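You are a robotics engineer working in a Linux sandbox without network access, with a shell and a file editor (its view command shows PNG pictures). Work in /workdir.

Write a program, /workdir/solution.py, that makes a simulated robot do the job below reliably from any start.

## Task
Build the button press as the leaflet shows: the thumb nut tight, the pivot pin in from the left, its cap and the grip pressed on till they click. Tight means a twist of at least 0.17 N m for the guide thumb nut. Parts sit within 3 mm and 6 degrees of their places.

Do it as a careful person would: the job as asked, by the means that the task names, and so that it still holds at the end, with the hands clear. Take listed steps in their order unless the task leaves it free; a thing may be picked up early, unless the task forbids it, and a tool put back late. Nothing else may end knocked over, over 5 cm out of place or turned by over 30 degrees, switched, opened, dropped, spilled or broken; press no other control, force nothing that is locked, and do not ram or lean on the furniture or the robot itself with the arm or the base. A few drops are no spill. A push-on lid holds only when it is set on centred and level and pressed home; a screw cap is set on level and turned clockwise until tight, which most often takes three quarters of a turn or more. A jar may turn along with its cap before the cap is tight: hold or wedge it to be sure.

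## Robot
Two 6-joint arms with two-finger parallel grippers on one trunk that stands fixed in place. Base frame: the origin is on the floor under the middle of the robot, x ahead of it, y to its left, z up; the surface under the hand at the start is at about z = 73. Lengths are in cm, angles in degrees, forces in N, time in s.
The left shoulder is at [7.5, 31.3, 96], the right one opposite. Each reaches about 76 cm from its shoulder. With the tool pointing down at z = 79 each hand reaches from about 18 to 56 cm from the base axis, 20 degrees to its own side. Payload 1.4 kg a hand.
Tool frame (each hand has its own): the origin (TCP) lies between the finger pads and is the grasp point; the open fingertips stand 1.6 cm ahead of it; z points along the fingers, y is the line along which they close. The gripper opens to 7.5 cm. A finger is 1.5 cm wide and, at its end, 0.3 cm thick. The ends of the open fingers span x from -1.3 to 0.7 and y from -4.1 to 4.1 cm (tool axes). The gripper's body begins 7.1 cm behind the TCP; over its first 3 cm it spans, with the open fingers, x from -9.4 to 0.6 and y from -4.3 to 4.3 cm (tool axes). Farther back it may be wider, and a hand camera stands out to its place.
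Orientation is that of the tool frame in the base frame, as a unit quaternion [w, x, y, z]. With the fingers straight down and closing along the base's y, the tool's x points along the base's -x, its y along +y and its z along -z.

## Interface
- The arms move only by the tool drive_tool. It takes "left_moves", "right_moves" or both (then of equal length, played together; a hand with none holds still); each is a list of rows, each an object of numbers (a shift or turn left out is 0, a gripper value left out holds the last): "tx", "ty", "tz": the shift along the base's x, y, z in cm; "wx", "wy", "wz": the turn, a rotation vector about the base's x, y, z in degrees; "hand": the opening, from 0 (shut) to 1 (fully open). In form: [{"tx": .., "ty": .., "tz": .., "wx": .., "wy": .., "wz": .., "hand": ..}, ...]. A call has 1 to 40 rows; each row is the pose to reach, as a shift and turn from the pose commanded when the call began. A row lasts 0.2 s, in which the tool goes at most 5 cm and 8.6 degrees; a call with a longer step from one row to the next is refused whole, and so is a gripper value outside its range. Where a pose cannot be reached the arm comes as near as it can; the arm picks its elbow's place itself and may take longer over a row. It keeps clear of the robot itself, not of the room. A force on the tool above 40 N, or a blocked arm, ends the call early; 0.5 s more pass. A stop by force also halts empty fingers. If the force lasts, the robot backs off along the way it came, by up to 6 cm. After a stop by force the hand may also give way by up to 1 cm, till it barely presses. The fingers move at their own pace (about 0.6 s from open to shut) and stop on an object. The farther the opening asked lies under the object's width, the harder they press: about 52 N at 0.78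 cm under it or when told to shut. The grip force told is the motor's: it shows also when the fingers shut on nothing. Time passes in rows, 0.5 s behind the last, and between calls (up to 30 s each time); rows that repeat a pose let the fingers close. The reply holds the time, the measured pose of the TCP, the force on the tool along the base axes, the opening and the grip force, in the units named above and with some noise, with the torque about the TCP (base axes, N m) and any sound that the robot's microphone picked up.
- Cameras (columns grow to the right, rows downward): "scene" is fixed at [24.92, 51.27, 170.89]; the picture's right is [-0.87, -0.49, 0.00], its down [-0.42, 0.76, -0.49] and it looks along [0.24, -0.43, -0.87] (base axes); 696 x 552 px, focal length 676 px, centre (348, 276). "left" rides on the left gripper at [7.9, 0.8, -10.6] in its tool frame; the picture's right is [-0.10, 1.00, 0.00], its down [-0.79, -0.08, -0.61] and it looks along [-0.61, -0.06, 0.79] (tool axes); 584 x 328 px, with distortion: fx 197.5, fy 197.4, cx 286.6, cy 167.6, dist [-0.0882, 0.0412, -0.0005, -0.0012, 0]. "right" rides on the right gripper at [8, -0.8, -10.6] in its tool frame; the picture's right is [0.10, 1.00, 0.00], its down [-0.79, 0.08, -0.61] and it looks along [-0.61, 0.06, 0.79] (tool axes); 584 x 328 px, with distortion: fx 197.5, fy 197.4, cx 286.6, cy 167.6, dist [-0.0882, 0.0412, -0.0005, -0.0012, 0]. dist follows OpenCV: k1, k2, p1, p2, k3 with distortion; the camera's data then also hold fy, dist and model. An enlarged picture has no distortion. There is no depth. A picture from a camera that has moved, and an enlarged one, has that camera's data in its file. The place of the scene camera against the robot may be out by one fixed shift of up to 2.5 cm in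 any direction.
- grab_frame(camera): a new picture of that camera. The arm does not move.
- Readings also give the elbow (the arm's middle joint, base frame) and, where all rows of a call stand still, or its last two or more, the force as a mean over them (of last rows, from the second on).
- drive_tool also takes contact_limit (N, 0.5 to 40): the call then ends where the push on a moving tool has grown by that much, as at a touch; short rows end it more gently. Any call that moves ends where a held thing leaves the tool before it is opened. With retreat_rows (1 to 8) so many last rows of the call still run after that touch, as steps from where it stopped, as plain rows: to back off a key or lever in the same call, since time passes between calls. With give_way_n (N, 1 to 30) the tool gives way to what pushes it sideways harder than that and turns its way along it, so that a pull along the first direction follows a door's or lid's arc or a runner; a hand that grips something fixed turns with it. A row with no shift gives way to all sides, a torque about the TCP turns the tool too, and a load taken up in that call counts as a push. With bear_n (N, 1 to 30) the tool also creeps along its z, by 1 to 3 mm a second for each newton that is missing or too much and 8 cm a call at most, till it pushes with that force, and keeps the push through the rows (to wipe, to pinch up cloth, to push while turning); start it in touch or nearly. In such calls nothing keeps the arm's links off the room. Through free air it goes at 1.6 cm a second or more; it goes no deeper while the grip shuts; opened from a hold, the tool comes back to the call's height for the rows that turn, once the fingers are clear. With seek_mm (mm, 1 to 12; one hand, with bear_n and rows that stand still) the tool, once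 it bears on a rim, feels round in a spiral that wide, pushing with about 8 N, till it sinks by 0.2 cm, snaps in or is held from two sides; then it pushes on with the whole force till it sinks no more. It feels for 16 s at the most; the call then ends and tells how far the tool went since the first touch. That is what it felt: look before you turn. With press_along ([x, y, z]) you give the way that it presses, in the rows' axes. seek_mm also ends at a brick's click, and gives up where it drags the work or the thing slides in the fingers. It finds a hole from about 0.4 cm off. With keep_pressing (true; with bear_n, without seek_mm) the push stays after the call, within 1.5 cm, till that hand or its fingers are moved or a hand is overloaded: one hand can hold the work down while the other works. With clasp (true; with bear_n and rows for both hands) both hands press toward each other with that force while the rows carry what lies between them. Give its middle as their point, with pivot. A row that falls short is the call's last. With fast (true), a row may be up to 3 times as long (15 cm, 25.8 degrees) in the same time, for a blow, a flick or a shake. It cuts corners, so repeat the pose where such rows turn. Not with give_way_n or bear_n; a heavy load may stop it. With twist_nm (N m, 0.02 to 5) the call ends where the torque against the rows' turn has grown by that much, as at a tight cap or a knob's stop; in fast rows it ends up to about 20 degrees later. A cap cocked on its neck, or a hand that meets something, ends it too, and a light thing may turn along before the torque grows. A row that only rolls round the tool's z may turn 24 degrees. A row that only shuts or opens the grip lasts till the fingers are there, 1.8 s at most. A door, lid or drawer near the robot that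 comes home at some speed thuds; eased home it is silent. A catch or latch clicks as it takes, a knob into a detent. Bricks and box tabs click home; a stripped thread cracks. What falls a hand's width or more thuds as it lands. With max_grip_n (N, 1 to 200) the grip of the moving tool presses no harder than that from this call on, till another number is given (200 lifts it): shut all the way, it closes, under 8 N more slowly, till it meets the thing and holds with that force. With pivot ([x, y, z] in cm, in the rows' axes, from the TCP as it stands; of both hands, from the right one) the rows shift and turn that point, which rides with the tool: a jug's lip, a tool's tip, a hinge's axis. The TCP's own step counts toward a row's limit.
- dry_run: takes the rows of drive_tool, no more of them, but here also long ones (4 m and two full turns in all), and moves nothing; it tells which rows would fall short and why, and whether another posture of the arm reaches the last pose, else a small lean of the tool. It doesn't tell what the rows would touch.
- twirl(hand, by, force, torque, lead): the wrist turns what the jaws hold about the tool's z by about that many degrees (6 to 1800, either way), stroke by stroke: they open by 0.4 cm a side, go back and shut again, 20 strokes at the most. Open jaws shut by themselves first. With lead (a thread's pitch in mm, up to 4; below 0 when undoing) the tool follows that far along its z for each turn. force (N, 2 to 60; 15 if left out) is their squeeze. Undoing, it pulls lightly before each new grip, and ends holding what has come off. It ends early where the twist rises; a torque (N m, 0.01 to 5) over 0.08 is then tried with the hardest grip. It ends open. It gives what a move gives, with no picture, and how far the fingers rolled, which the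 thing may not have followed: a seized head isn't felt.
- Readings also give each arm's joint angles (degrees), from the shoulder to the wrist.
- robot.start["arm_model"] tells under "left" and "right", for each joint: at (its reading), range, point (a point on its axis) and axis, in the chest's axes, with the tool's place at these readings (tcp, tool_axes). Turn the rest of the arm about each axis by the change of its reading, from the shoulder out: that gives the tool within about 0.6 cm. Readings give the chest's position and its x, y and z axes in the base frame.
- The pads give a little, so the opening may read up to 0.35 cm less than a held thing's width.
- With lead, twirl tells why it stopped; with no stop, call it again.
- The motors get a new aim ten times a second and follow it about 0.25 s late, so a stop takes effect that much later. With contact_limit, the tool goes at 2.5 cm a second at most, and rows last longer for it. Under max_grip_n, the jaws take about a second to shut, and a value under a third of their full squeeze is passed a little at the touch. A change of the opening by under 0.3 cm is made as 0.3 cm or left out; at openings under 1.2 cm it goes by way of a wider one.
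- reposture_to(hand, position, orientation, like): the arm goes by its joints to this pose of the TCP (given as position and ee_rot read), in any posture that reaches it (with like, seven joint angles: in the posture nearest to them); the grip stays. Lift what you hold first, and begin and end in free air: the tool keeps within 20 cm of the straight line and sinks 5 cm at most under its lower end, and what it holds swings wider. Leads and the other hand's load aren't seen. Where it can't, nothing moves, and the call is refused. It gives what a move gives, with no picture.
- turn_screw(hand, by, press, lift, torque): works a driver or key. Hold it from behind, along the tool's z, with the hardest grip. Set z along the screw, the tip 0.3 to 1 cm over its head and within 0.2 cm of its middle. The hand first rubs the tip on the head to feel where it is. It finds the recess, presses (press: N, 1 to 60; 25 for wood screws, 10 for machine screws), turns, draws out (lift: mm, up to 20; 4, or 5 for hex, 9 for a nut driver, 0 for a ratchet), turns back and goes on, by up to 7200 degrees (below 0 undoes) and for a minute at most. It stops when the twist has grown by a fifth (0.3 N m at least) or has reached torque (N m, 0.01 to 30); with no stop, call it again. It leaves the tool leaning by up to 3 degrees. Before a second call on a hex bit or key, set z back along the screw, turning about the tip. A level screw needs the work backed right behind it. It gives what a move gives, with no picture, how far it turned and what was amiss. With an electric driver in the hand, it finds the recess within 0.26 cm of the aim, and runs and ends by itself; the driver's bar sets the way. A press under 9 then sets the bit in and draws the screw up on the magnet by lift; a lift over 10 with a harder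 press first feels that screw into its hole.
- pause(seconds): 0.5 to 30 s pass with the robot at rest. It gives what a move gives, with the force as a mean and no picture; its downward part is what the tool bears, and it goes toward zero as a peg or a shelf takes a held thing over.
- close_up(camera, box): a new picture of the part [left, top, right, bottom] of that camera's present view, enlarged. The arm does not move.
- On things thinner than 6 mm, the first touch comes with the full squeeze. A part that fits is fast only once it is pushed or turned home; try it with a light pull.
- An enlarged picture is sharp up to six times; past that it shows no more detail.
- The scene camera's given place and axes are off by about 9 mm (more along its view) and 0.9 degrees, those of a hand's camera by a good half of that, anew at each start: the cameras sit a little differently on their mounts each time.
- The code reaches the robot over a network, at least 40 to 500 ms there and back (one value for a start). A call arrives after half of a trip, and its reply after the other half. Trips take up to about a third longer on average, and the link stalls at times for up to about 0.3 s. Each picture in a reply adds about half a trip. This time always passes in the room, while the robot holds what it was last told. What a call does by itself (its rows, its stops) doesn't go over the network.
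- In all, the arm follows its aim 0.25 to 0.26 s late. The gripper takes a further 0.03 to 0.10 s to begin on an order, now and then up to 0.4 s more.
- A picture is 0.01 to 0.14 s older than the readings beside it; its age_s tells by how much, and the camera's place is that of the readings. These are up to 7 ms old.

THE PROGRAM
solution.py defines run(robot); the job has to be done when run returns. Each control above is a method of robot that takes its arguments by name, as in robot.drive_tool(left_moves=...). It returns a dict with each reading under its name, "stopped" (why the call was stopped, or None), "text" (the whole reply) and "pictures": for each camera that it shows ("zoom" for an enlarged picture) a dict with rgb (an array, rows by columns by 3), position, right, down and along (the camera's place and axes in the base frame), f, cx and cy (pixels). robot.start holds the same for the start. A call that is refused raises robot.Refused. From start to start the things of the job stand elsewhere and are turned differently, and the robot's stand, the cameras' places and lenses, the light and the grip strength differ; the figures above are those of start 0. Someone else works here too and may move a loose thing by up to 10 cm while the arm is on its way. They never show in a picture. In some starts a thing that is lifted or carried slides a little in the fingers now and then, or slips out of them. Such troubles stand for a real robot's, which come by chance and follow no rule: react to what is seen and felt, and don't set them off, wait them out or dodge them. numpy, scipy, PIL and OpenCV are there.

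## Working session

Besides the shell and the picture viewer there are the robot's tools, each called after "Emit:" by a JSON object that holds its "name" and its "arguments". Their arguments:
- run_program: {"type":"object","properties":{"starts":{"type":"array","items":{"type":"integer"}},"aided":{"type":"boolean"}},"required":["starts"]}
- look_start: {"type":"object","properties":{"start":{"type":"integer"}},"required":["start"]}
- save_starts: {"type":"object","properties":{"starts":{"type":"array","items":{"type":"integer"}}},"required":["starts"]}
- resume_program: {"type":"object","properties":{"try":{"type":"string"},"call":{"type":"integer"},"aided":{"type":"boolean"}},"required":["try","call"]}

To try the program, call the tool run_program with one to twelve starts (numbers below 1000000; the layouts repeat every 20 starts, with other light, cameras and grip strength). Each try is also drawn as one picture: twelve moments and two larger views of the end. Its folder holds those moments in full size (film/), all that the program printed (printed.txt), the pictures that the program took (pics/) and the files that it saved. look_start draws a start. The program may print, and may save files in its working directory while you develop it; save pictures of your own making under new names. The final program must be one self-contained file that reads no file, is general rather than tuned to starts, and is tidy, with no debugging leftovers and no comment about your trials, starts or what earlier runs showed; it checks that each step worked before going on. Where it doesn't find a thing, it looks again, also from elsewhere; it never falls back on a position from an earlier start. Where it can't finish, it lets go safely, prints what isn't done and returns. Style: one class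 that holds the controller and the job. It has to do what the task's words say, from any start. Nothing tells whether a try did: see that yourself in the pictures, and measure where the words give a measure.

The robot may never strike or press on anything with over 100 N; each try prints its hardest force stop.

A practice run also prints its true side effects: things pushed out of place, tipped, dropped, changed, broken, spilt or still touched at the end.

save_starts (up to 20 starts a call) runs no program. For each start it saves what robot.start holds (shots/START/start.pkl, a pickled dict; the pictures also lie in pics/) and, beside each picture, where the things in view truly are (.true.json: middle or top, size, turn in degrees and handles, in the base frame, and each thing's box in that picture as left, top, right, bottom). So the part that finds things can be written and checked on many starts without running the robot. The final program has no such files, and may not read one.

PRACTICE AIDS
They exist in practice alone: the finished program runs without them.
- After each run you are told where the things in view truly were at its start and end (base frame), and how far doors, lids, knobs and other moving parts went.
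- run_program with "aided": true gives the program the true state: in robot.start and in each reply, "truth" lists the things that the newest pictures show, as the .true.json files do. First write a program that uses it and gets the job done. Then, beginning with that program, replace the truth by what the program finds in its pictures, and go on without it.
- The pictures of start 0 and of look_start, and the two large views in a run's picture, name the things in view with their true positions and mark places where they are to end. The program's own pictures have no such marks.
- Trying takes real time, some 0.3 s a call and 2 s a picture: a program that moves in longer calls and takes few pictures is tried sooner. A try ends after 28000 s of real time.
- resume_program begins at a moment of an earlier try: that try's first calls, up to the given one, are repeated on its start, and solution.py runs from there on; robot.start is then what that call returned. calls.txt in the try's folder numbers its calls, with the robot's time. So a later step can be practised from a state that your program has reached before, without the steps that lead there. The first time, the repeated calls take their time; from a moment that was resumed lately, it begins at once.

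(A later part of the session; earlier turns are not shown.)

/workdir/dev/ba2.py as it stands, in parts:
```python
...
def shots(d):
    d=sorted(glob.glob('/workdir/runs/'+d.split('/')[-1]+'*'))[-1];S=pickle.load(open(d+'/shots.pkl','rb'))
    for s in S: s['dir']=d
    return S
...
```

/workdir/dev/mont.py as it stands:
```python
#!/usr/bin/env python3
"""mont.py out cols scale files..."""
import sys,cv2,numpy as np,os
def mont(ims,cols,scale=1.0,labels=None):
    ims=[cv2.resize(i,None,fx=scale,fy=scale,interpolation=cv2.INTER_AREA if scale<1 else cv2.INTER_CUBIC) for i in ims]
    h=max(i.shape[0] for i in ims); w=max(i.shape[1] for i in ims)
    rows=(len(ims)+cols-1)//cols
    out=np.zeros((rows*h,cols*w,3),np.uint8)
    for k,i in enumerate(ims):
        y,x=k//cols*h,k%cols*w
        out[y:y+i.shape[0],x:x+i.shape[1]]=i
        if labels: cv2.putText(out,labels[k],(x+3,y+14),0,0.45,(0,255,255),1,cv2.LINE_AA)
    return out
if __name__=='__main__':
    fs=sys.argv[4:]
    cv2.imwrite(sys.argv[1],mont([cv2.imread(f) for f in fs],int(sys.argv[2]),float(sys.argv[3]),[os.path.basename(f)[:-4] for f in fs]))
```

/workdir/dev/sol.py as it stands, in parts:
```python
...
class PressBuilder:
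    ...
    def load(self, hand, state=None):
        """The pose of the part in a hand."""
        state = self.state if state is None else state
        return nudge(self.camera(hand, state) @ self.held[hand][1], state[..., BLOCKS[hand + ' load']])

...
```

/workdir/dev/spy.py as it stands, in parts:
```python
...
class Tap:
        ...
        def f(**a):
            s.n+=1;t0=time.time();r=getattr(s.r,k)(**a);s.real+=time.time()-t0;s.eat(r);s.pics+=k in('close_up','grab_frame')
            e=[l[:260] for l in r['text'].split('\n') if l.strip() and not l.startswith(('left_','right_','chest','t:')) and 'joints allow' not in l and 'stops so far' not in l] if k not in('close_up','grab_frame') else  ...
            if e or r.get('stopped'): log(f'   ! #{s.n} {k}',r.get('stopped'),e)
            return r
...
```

```bash
cd /workdir; cat dev/show.py; cat dev/spy.py | head -150; grep -n "#1[01][0-9]\|refute" runs/063_start225/log.txt | head -60
```

```text
#!/usr/bin/env python3
"""show.py rundir cols scale ids... -> /tmp/a.png with fitted outlines (id 'r12' = raw)"""
import sys,pickle,cv2,numpy as np,glob
from mont import mont
d=sorted(glob.glob('/workdir/runs/'+sys.argv[1]+'*'))[-1];S=pickle.load(open(d+'/shots.pkl','rb'));ims=[];lab=[]
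for a in sys.argv[4:]:
    n=int(a.lstrip('r'));s=S[n];im=cv2.imread(f"{d}/v/{s['n']:03d}.png");F=sorted(s['fits'].values(),key=lambda f:-f[0])[:3]
    if a[0]!='r':
        for (sc,uv,_),col in zip(F,[(0,255,255),(255,0,255),(255,255,0)]):
            for u in uv: cv2.circle(im,tuple(np.round(u*16).astype(int)),14,col,-1,cv2.LINE_AA,4)
    ims.append(cv2.resize(im,None,fx=584/im.shape[1],fy=584/im.shape[1],interpolation=cv2.INTER_AREA) if im.shape[1]!=584 else im);lab.append(f"{s['n']} {s['name']} {s['by']} "+' '.join(f'{f[0]:.2f}' for f in F))
cv2.imwrite('/tmp/a.png',mont(ims,int(sys.argv[2]),float(sys.argv[3]),lab))
import pickle,time,os,sys
np.set_printoptions(precision=2,suppress=True,linewidth=170)
GY=180
NAMES={'die':'lower die','guide':'edge guide','nut':'guide thumb nut','bush':'guide bush','spring':'return spring','ram':'press ram','lever':'press lever','pin':'pivot pin','cap':'pivot cap','grip':'lever grip','block':'die block'}
LOG=open('log.txt','a',buffering=1) if __name__!='offline' else sys.stdout
def log(*a): print(*a,file=LOG)
class Tap:
    def __init__(s,r): s.r=r;s.start=r.start;s.Refused=r.Refused;s.n=0;s.truth={};s.t=0;s.pics=0;s.real=0;s.eat(r.start)
    def eat(s,r):
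        for t in r.get('truth',[]) or []: s.truth[t['name']]=t
        s.t=r.get('t',s.t)
    def __getattr__(s,k):
        if k.startswith('__'): raise AttributeError(k)
        def f(**a):
            s.n+=1;t0=time.time();r=getattr(s.r,k)(**a);s.real+=time.time()-t0;s.eat(r);s.pics+=k in('close_up','grab_frame')
            e=[l[:260] for l in r['text'].split('\n') if l.strip() and not l.startswith(('left_','right_','chest','t:')) and 'joints allow' not in l and 'stops so far' not in l] if k not in('close_up','grab_frame') else []
            if e or r.get('stopped'): log(f'   ! #{s.n} {k}',r.get('stopped'),e)
            return r
        return f
_fit=fit;LAST={}
def fit(shape,T,v,trust,widths=(4,2,1)):
    m=_fit(shape,T,v,trust,widths)
    if 'id' in v:
        d=v['id']['fits'];k=len(shape['edges'])
        if k not in d or m.score>d[k][0]:
            e=outline(shape,m.pose,v);d[k]=(m.score,np.float32(project(v,apply(m.pose,e[:,:3]))),inverse(v['camera'])@m.pose)
    return m
class Spy(PressBuilder):
    def __init__(s,robot):
        s.shots=[];s.t0=time.time();super().__init__(Tap(robot))
    def say(s,*a): log(f'[#{s.robot.n} t={s.robot.t:.0f} real={time.time()-s.t0:.0f} cpu={time.process_time():.0f}]',*a)
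    def look(s,name,point=None,radius=0.):
        v=super().look(name,point,radius);n=len(s.shots);os.makedirs('v',exist_ok=True)
        cv2.imwrite(f'v/{n:03d}.png',v['rgb'][...,::-1])
        v['id']=dict(n=n,call=s.robot.n,name=name,f=v['f'],centre=v['centre'],camera=v['camera'],fits={},by=sys._getframe(1).f_code.co_name,gap=dict(s.gap),read=dict(s.read),mounts=s.mounts,frame=None if s.frame_anchor is None else s.frame(),truth=dict(s.robot.truth),held={h:(n,inverse(s.camera(h))@s.load(h)) for h,(n,_) in s.held.items()},seated=dict(s.seated))
        s.shots.append(v['id']);return v
    def see_frame(s,view,*r):
        a=inverse(view['camera'])@s.frame();ok=super().see_frame(view,*r);d=between(a@shift(0,2,15),inverse(view['camera'])@s.frame()@shift(0,2,15))
        log(f"   v{view['id']['n']} {view['name']} frame {'ok' if ok else 'FAILED'} {max([f[0] for f in view['id']['fits'].values()],default=0):.2f}",d);return ok
    def dump(s): pickle.dump(s.shots,open('shots.pkl','wb'))
    def checkpoint(s,tag):
        d={k:v for k,v in s.__dict__.items() if k not in('robot','shots','t0','homed')};d['_truth']=s.robot.truth;d['_n']=s.robot.n
        os.makedirs('cp',exist_ok=True);pickle.dump({k:(v if k!='fixtures' else [tuple(b) for b in v]) for k,v in d.items()},open(f'cp/{tag}.pkl','wb'));s.say('CHECKPOINT',tag,'call',s.robot.n)
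    def restore(s,path):
        d=pickle.load(open(path,'rb'));s.robot.truth=d.pop('_truth');s.robot.n=d.pop('_n');s.__dict__.update(d);s.last_seen=s.last_seen if isinstance(s.last_seen,dict) else {};s.fixtures=[Box(*b) for b in s.fixtures];s.troubles=0;s.failed={h:[] for h in SIDE}
        n=6*len(BLOCKS)-len(s.state);s.state=np.pad(s.state,(0,n));s.spread=np.pad(s.spread,(0,n))
    def true_frame(s):
        t=s.robot.truth['press frame'];return pose(turn(2,t['yaw']),[*t['centre'][:2],73])@shift(-FRAME_MIDDLE)
    def true_parts(s):
        for k,n in NAMES.items():
            t=s.robot.truth.get(n)
            if not t or k in s.seated or k in [n for n,_ in s.held.values()]: continue
            c=np.array(t['centre']);R=turn(2,t['yaw'])
            if k=='block': s.loose[k]=pose(turn(2,t['yaw']+(90 if t['size'][0]<t['size'][1] else 0)),[c[0],c[1],73])
            elif k=='guide': s.loose[k]=pose(R,[c[0],c[1],73])@shift(.35,0,0)
            elif k=='lever': s.loose[k]=pose(turn(2,t['yaw']),[c[0],c[1],73])@shift(0,7.6,0)
            elif k=='grip': s.loose[k]=shift(c[0],c[1],73)@pose(turn(2,t['yaw']+GY))@RESTS['grip'][0]
            else: s.loose[k]=shift(c-[0,0,PARTS[k].height/2])
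def resumed(robot,path):
    st=robot.start;d=pickle.load(open(path,'rb'));st['pictures']=d['lens'];s=Spy(robot);s.restore(path);return s
def best(view): return max([f[0] for f in view['id']['fits'].values()],default=0)
def _wrap(name,fn):
    base=getattr(PressBuilder,name,None)
    if base: setattr(Spy,name,lambda s,*a,**k: fn(s,lambda:base(s,*a,**k),*a,**k))
def _loose(s,f,name,a,view,*r):
    T=f();log(f"   v{view['id']['n']} {name} loose {best(view):.2f}",None if T is None else T[:3,3]-a[:3,3]);return T
def _dumping(tag):
    def g(s,f,*a,**k):
        try: return f()
        except Trouble as e:
            if __name__!='offline': s.args=[[tuple(b) for b in x] if isinstance(x,list) and x and isinstance(x[0],Box) else x for x in a];s.checkpoint(f'fail_{tag}_{s.robot.n}')
            raise
    return g
_wrap('travel',_dumping('travel'))
def _held(s,f,hand,camera=None):
    a=s.load(hand);ok=f();b=s.load(hand);v=s.shots[-1];R=s.frame()[:3,:3].T
    log(f"   v{v['n']} {v['name']} held {ok} {best(dict(id=v)):.2f}",R@(b[:3,3]-a[:3,3]),R@rotvec(b[:3,:3]@a[:3,:3].T));return ok
def _focus(s,f,camera,*a):
    ok=f();v=s.shots[-1];log(f"   v{v['n']} {camera} focus {s.focus} {ok} {best(dict(id=v)):.2f}",s.state[BLOCKS['focus']]);return ok
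_wrap('see_focus',_focus)
def _settle(s,f,hand,T,*a,**k):
    n=s.robot.n;s.errs=[];e=f();p=a[0] if a else (0,0,0);s.errs.append(apply(s.tool(hand),p)-apply(T,p));(s.robot.n-n>2) and log(f'   settle in {s.robot.n-n}',np.linalg.norm(s.errs,axis=1));return e
def _correct(s,f,hand,T,p,*a):
    s.errs.append(apply(s.tool(hand),p)-apply(T,p));return f()
_wrap('correct',_correct)
def _stroke(s,f,hand,seat,keys):
    b=s.off_seat(hand,seat);e=f();log(f'   #{s.robot.n} {sys._getframe(2).f_code.co_name}',b[:3],'->',e,'lag',*s.lag[hand][:,:4].round(1));return e
def _plan(s,f,name,*a):
    L=_dumping('plan')(s,f,name,*a);c,h,g,k,p=L;s.say('plan',name,h,round(angle(g[:3,2],-Z)),'w',width_of(name,g),'skew',k,'cost',round(c,1),None if p is None else (p[:2,3],p[2,:3].round(1)));return L
def _take(s,f,hand,name,grasp,*a):
    ok=f();s.say('take',hand,name,ok,'gap',s.gap[hand],s.joints(hand).round());return ok
for n,fn in dict(see_loose=_loose,see_held=_held,settle=_settle,stroke=_stroke,plan=_plan,take=_take).items(): _wrap(n,fn)
def rel(s,name):
    t=s.robot.truth[NAMES[name]];return apply(inverse(s.true_frame()),t['centre']),t.get('tilt'),t['yaw']
def tf(s):
    t=s.robot.truth.get('press frame');return t and (t['centre'][:2],t['yaw'],t.get('tilt'))
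def _step(s,f):
    name=s.to_do()[0];s.say('STEP',name)
    try: f()
    except Trouble as e: s.say('TROUBLE',name,e);raise
    s.say('DONE',name,s.robot.truth and rel(s,name));s.checkpoint(name+'2'*('grip' in s.fast and name=='die'))
def _haul(s,f,way):
    s.say('haul from',stance_of(s.frame()),tf(s),'to',way[-1],len(way));f();s.say('hauled',stance_of(s.frame()),tf(s))
def _hg(s,f,way):
    h,g,c=f();s.say('  grasp',h,g[:3,3],'tilt',angle(g[:3,2],-Z).round(),'spin',heading(g[:3,1]).round(),c,'to',way[c-1],'effort',s.haul_loads(h,frame_at(way[:c],73.),g)[1].max().round(2));return h,g,c
def _survey(s,f):
    n=len(s.shots);m=s.missing();f();e={}
    if s.robot.truth:
        L=s.loose;s.loose={};s.true_parts();T,s.loose=s.loose,L
        e={k:round(float(d),1) for k in L if k in T and (d:=np.linalg.norm(apply(L[k],middle_of(k))-apply(T[k],middle_of(k))))>1.5}
    s.say('survey',len(s.shots)-n,'pics; sought',m,'errors',e,'frame',stance_of(s.frame()),tf(s))
def _mark(tag):
    def g(s,f,*a,**k): r=f();s.checkpoint(tag);return r
    return g
def _tell(tag):
    def g(s,f,*a,**k):
        try: r=f()
        except Trouble as e: s.say(tag,'TROUBLE',e);raise
        s.say(tag,[x for x in a if isinstance(x,(str,Exception))],r if not isinstance(r,tuple) else r[0]);return r
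    return g
for n,fn in dict(do_step=_step,haul=_haul,haul_grasp=_hg,survey=_survey,get_ready=_mark('ready'),bring_home=_mark('home'),
  **{k:_tell(k) for k in 'see_seated tighten_nut snap_cap snap_grip press recover forget find_frame inspect_loose set_down lay_down tumble refute enter lower retake leave'.split()}).items(): _wrap(n,fn)
_push=PressBuilder.push
def push(s,hand,T,*a,**k):
    ok=_push(s,hand,T,*a,**k)
    if sys._getframe(1).f_code.co_name=='drag': log('   drag',ok,'off',between(T if T.ndim==2 else T[-1],s.tool(hand)).round(1),'lead',s.lead(hand).round(1),'F',a[1][-1].round(),a[2][-1].round(1),'gap',s.gap[hand])
    return ok
Spy.push=push
_drive=PressBuilder.drive
def drive(s,aims,gaps=None,**o):
    ok=_drive(s,aims,gaps,**o);by=sys._getframe(1).f_code.co_name
    if by=='press': log('   press',ok,*[f"{k[0]} at {apply(inverse(s.frame()),s.tool(k)[:3,3])} q {s.joints(k).round()} maxlead {np.abs(joints_for(k,aims[k])[0]-s.read[k]).max(0).round(1)}" for k in SIDE])
    return ok
Spy.drive=drive
def guarded(s,f):
    import traceback
    try: f()
    except Exception: log(traceback.format_exc());print('CRASH',traceback.format_exc()[-300:])
    finally: s.say('END');s.dump()
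PATIENCE=7
_recover=Spy.recover
def recover(s,t):
    s.troubles=getattr(s,'troubles',0)+1
    if s.troubles>PATIENCE: raise RuntimeError('too many troubles')
    return _recover(s,t)
Spy.recover=recover
_ready,_home=Spy.get_ready,Spy.bring_home
Spy.get_ready=lambda s: None if s.loose else _ready(s)
def _home2(s):
    if s.seated and not getattr(s,'homed',False): s.homed=True;return
17:[#113 t=187 real=572 cpu=91] refute ['ram'] None
18:[#113 t=187 real=572 cpu=91] inspect_loose ['ram'] None
19:[#115 t=192 real=578 cpu=92] inspect_loose ['die'] None
20:[#117 t=194 real=581 cpu=92] inspect_loose ['pin'] None
370:[#1002 t=1564 real=2612 cpu=443] survey 4 pics; sought [] errors {} frame [ 47.28 -10.06 -79.37] ([47.4, -9.9], -80.0, 0)
371:[#1002 t=1564 real=2612 cpu=443] STEP lever
372:[#1002 t=1564 real=2613 cpu=443] plan lever right 25 w 1.6 skew 0 cost 0.1 None
376:[#1014 t=1581 real=2623 cpu=443] take right lever True gap 1.58 [-33.  52.  79.  45.  24.  78.]
387:   #1033 dip [-0.01 -0.04  2.93] -> [-0.1  -0.26  2.31 -0.02 11.69  0.19] lag [-0.3 -1.2 -0.2 -0.7] [0.4 0.9 0.7 0.5]
388:   #1034 dip [-0.1  -0.26  2.31] -> [ 0.16 -0.52  0.61 -1.55 -0.47  0.38] lag [-0.3 -1.2 -0.2 -0.7] [0.4 0.9 0.7 0.5]
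389:[#1034 t=1625 real=2692 cpu=460] lower ['right'] True
399:   #1052 lay [-0.07  0.04  0.32] -> [ 0.03  0.13  0.08  0.34  0.03 -0.08] lag [-0.3 -1.1 -1.  -0.9] [0.4 0.9 0.4 0.5]
404:[#1059 t=1642 real=2725 cpu=462] leave ['right'] None
407:[#1064 t=1650 real=2731 cpu=463] see_seated ['lever'] True
408:[#1064 t=1650 real=2731 cpu=463] DONE lever (array([ 0.03, -2.05, 22.7 ]), 90, -79.0)
409:[#1064 t=1650 real=2731 cpu=463] CHECKPOINT lever call 1064
413:[#1069 t=1654 real=2738 cpu=465] survey 4 pics; sought [] errors {} frame [ 47.29 -10.07 -79.38] ([47.4, -9.9], -80.0, 0)
414:[#1069 t=1654 real=2738 cpu=465] STEP pin
415:[#1069 t=1654 real=2738 cpu=466] plan pin left 30 w 2.02 skew 0 cost 0.3 None
420:[#1083 t=1672 real=2747 cpu=466] take left pin True gap 1.85 [-14.  54.  62.  36.  -3.  -5.]
436:   #1114 rub_in [-0.06 -0.06  5.45] -> [-0.04 -0.09  4.95 -0.08  0.17 -0.1 ] lag [-0.7 -1.1 -0.1 -0.9] [0.5 0.2 1.  0.1]
437:   #1115 rock [-0.04 -0.09  4.95] -> [ 0.09 -0.03  4.73  0.41 -0.3   0.25] lag [-0.7 -1.1 -0.1 -0.9] [0.5 0.2 1.  0.1]
438:   #1116 rock [ 0.09 -0.03  4.73] -> [ 0.1  -0.02  4.59  0.17 -0.02 -0.12] lag [-0.7 -1.1 -0.1 -0.9] [0.5 0.2 1.  0.1]
439:[#1116 t=1723 real=2815 cpu=473] enter ['left'] None
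440:   #1117 lower [ 0.1  -0.02  4.59] -> [-0.02  0.09  3.46  0.3   0.08 -0.03] lag [-0.7 -1.1 -0.1 -0.9] [0.5 0.2 1.  0.1]
441:   #1118 lower [-0.02  0.09  3.46] -> [ 0.    0.06  2.33  0.35 -0.11 -0.11] lag [-0.7 -1.1 -0.1 -0.9] [0.5 0.2 1.  0.1]
442:   #1119 lower [0.   0.06 2.33] -> [ 0.04  0.08  1.16  0.12 -0.16  0.26] lag [-0.7 -1.1 -0.1 -0.9] [0.5 0.2 1.  0.1]
443:   #1120 lower [0.04 0.08 1.16] -> [ 0.07  0.    0.15 -0.1  -0.42 -0.01] lag [-0.7 -1.1 -0.1 -0.9] [0.5 0.2 1.  0.1]
444:   #1121 lower [0.07 0.   0.15] -> [ 0.   -0.03 -0.04  0.05  0.07 -0.19] lag [-0.7 -1.1 -0.1 -0.9] [0.5 0.2 1.  0.1]
445:[#1121 t=1730 real=2834 cpu=473] lower ['left'] True
451:[#1129 t=1736 real=2848 cpu=475] leave ['left'] None
454:[#1133 t=1744 real=2854 cpu=476] see_seated ['pin'] True
455:[#1133 t=1744 real=2854 cpu=476] DONE pin (array([-0.08,  5.39, 22.7 ]), 90, 11.0)
456:[#1133 t=1744 real=2854 cpu=476] CHECKPOINT pin call 1133
460:[#1138 t=1749 real=2868 cpu=479] survey 4 pics; sought [] errors {} frame [ 47.29 -10.07 -79.4 ] ([47.4, -9.9], -80.0, 0)
461:[#1138 t=1749 real=2868 cpu=479] STEP cap
462:[#1138 t=1749 real=2868 cpu=479] plan cap right 20 w 2.02 skew 0 cost 0.3 None
466:[#1149 t=1764 real=2879 cpu=480] take right cap True gap 1.89 [  2.  18. 140.   3.  -1.  -2.]
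488:   #1196 rub_in [ 0.17 -0.11  1.34] -> [-0.06 -0.09  0.53 -0.94 -0.48  0.36] lag [-0.  -1.  -1.1 -0.4] [0.4 0.5 0.  0.9]
489:[#1196 t=1826 real=2987 cpu=488] enter ['right'] None
490:   #1197 lower [-0.06 -0.09  0.53] -> [-0.02  0.    0.05 -0.02 -0.1   0.11] lag [-0.  -1.  -1.1 -0.4] [0.4 0.5 0.  0.9]
491:[#1197 t=1827 real=2991 cpu=488] lower ['right'] True
```

```bash
cd /workdir/dev; python - <<'E'
import pickle
for run,lo,hi in (('063_start225',100,118),('063_start208',165,185)):
    S=pickle.load(open(f'../runs/{run}/shots.pkl','rb'))
    for s in S:
        if lo<=s['call']<=hi: print(run,s['n'],s['call'],s['name'],s['by'],[round(f[0],2) for f in s['fits'].values()])
E
sed -n 1,40p ../runs/063_start225/log.txt | cut -c1-200
```

```text
063_start225 80 100 right identify [0.13]
063_start225 81 101 right identify [0.01]
063_start225 82 104 left overviews []
063_start225 83 105 left identify [0.71]
063_start225 84 106 left identify [0.32]
063_start225 85 107 left identify [0.69]
063_start225 86 108 left identify [0.28, 0.54]
063_start225 87 109 left identify [0.49, 0.39]
063_start225 88 110 left identify [0.19, 0.26]
063_start225 89 111 left identify [0.71]
063_start225 90 113 left inspect_loose [0.5]
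063_start225 91 115 left inspect_loose [0.59]
063_start225 92 117 left inspect_loose [0.59]
063_start208 124 166 scene check_frame [0.69]
063_start208 125 167 scene survey []
063_start208 126 168 scene glance [0.87]
063_start208 127 169 scene glance [0.67]
063_start208 128 170 scene glance [0.76]
063_start208 129 171 scene glance [0.77]
063_start208 130 172 scene glance [0.68]
063_start208 131 173 scene glance [0.7]
063_start208 132 174 scene glance [0.8]
063_start208 133 175 scene glance [0.71]
063_start208 134 176 scene glance [0.54]
063_start208 135 177 scene overviews []
063_start208 136 178 scene identify [0.81]
063_start208 137 180 right inspect_loose [0.78]
063_start208 138 182 right overviews []
063_start208 139 183 right identify [0.72]
063_start208 140 184 right identify []
063_start208 141 185 right identify []
   v1 scene frame ok 0.57 [ 0.24  0.64  0.02 -0.01  0.01  0.  ]
[#4 t=9 real=65 cpu=11] find_frame [] None
   v2 scene frame ok 0.59 [ 0.    0.02  0.   -0.    0.   -0.01]
   v5 right frame ok 0.64 [ 0.07 -0.22  0.02 -0.    0.    0.01]
   v6 right frame ok 0.65 [-0.16 -0.32 -0.13  0.01  0.01  0.35]
   v7 right frame ok 0.67 [-0.15 -0.02 -0.06  0.03  0.01  0.02]
   v8 right frame ok 0.68 [ 0.02 -0.02 -0.04  0.01  0.05 -0.01]
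   v9 right frame ok 0.69 [ 0.03  0.02 -0.02  0.02 -0.    0.  ]
   v11 left frame ok 0.66 [-0.28  0.42  0.   -0.   -0.    0.49]
   v12 left frame ok 0.63 [-0.02  0.02 -0.05 -0.05  0.03  0.02]
   v13 left frame ok 0.61 [-0.07  0.13 -0.06 -0.04 -0.    0.16]
   v14 left frame ok 0.71 [ 0.02 -0.11  0.05 -0.    0.05 -0.12]
   v15 left frame ok 0.62 [ 0.02 -0.03 -0.02 -0.01  0.   -0.04]
   v16 scene frame ok 0.58 [ 0.   -0.01 -0.   -0.    0.   -0.01]
[#31 t=76 real=158 cpu=24] take_bearings [] None
   v18 scene frame ok 0.58 [ 0. -0. -0. -0. -0. -0.]
[#113 t=187 real=572 cpu=91] refute ['ram'] None
[#113 t=187 real=572 cpu=91] inspect_loose ['ram'] None
[#115 t=192 real=578 cpu=92] inspect_loose ['die'] None
[#117 t=194 real=581 cpu=92] inspect_loose ['pin'] None
[#358 t=490 real=1250 cpu=277] recover [Trouble('the ram is nowhere to be seen')] None
   v314 scene frame ok 0.58 [ 0. -0. -0. -0.  0. -0.]
   v316 lever loose 0.78 [-0.09 -0.19 -0.08]
   v317 grip loose 0.82 [-0.01 -0.01  0.03]
   v318 bush loose 0.81 [-0.01 -0.03  0.03]
   v319 spring loose 0.64 [ 0.05  0.21 -0.05]
   v320 guide loose 0.64 [-0.08 -0.12 -0.05]
   v321 nut loose 0.68 [-0.05 -0.08 -0.01]
   v322 cap loose 0.46 [-0.22 -0.43  0.12]
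   v323 block loose 0.83 [ 0.63  0.11 -0.1 ]
   v324 pin loose 0.71 [ 0.17 -0.14  0.02]
   v325 die loose 0.57 [-0.08  0.03 -0.01]
[#448 t=567 real=1347 cpu=298] inspect_loose ['ram'] None
[#448 t=567 real=1347 cpu=298] survey 79 pics; sought ['ram'] errors {} frame [ 63.47 -10.12 -14.6 ] ([63.6, -10.0], -15.0, 0)
   v393 scene frame ok 0.57 [ 0. -0. -0. -0.  0. -0.]
   v395 lever loose 0.78 [-0.   -0.01 -0.08]
   v396 grip loose 0.82 [ 0.   -0.    0.03]
   v397 bush loose 0.81 [-0.   -0.    0.03]
   v398 spring loose 0.64 [ 0.    0.   -0.05]
   v399 guide loose 0.64 [-0.01 -0.   -0.06]
```

```bash
cd /workdir/dev; python show.py 063_start225 3 1 89 90 r90 91 92 85; cp /tmp/a.png /tmp/a1.png; python show.py 063_start208 3 1 136 137 r137; cp /tmp/a.png /tmp/a2.png
```

```text
(no output)
```

View /tmp/a1.png

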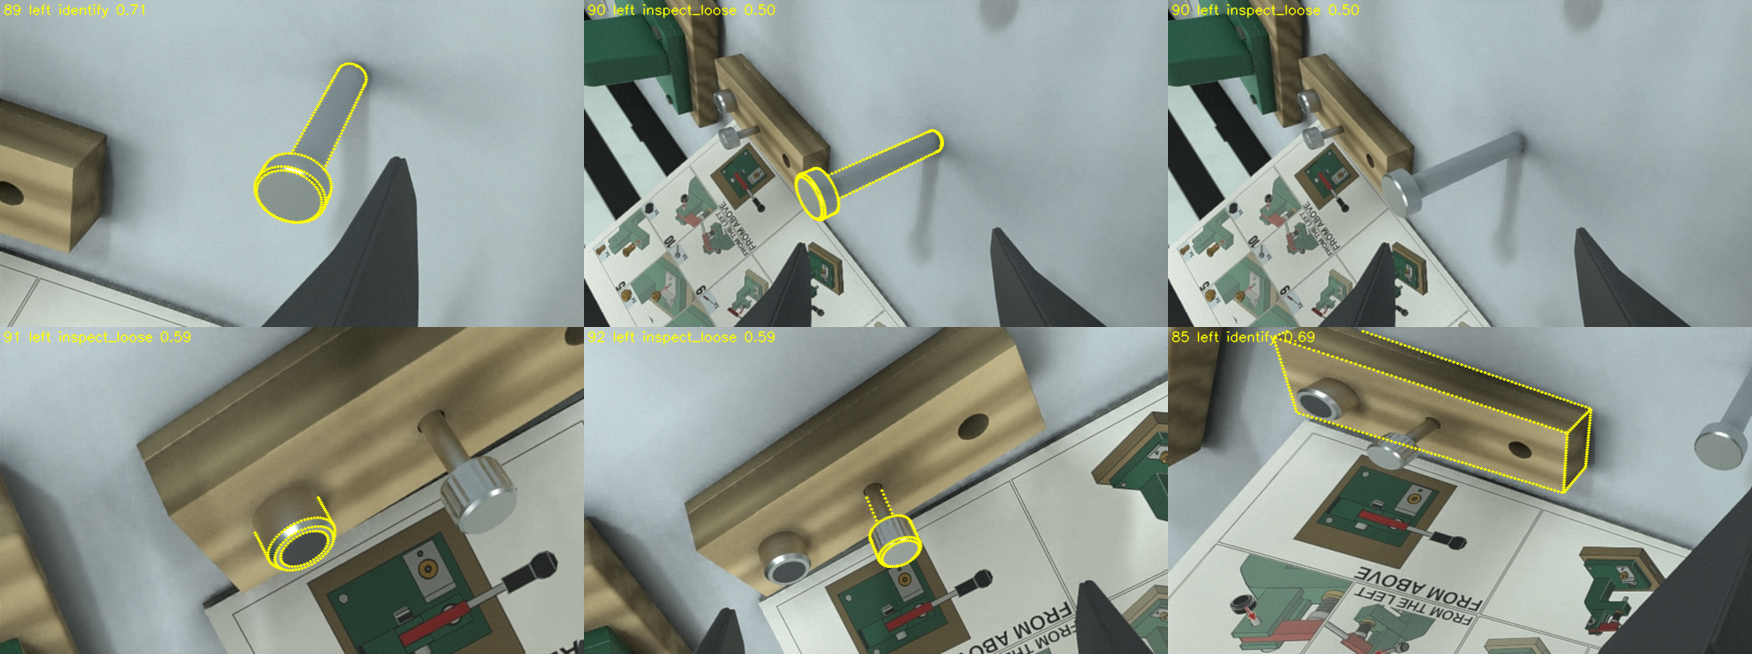

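View /tmp/a2.png

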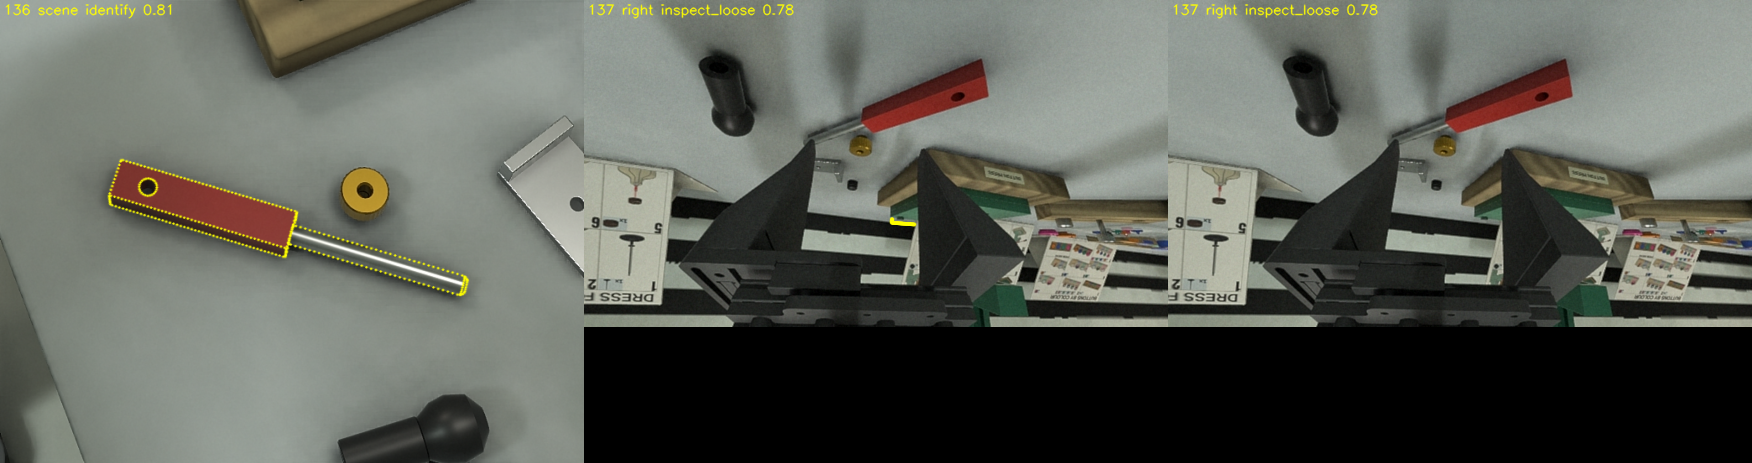

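```bash
cd /workdir/dev; python - <<'E'
import pickle,numpy as np
S=pickle.load(open('../runs/063_start208/shots.pkl','rb'))
s=S[137];print(s['camera'][:3,3],s['frame'][:3,3])
E
grep -n "def on_level" -A10 ../src/*.py; grep -n "^ARM\|^PLATE\|^WOOD\|LIKELY\b.*=" ../src/c_things.py ../src/b_vision.py; cat ed.py
```

```text
[ 27.44075663 -20.75885405  84.40182465] [50.21976838  3.07035327 72.58911207]
../src/b_vision.py:159:def on_level(view, pixels, z):
../src/b_vision.py-160-    """Where the rays through pixels meet the height z."""
../src/b_vision.py-161-    pixels = np.asarray(pixels, float)
../src/b_vision.py-162-    rays = np.concatenate([(pixels - view['centre']) / view['f'], np.ones(pixels.shape[:-1] + (1,))], -1)
../src/b_vision.py-163-    rays, eye = rays @ view['camera'][:3, :3].T, view['camera'][:3, 3]
../src/b_vision.py-164-    return eye + rays * (z - eye[2]) / np.minimum(rays[..., 2:], -1e-3)
../src/b_vision.py-165-
../src/b_vision.py-166-
../src/b_vision.py-167-def in_view(view, points, border=3):
../src/b_vision.py-168-    uv = project(view, points)
../src/b_vision.py-169-    ahead = (points - view['camera'][:3, 3]) @ view['camera'][:3, 2] > 2
../src/c_things.py:6:WOOD = (-9, 12.5), (-6, 14.5), (.38, 3.5)
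../src/c_things.py:7:PLATE = (-4.5, 10), (-3.5, 13), (3.5, 5.7)
../src/c_things.py:8:ARM = (-1.95, 1.95), (-2.1, 7.37), (14.5, 17.5)
../src/c_things.py:130:LIKELY, SURE = .42, .62  # scores of a match
import re,glob
def sub(old,new,count=1):
    hits=[f for f in sorted(glob.glob('/workdir/src/*.py')) if old in open(f).read()]
    assert len(hits)>=1,('not found',old[:80])
    n=sum(open(f).read().count(old) for f in hits)
    assert count is None or n==count,('count',n,old[:80])
    for f in hits:
        t=open(f).read();open(f,'w').write(t.replace(old,new))
def method(name,new):
    """replace a method (or remove it if new is empty)"""
    for f in sorted(glob.glob('/workdir/src/*.py')):
        t=open(f).read();m=re.search(r'^(    @staticmethod\n)?    def '+name+r'\(.*?(?=^    (?:def |@|# -----)|^def |^class |\Z)',t,re.S|re.M)
        if m:
            tail=m.group(0)[len(m.group(0).rstrip('\n')):]
            open(f,'w').write(t[:m.start()]+(new.strip('\n')+tail if new else '')+t[m.end():]);return
    raise AssertionError(name)
def after(name,new):
    for f in sorted(glob.glob('/workdir/src/*.py')):
        t=open(f).read();m=re.search(r'^    def '+name+r'\(.*?(?=^    (?:def |@|# -----)|^def |^class |\Z)',t,re.S|re.M)
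        if m:
            body=m.group(0).rstrip('\n');tail=m.group(0)[len(body):]
            open(f,'w').write(t[:m.start()]+body+'\n\n'+new.strip('\n')+tail+t[m.end():]);return
    raise AssertionError(name)
```

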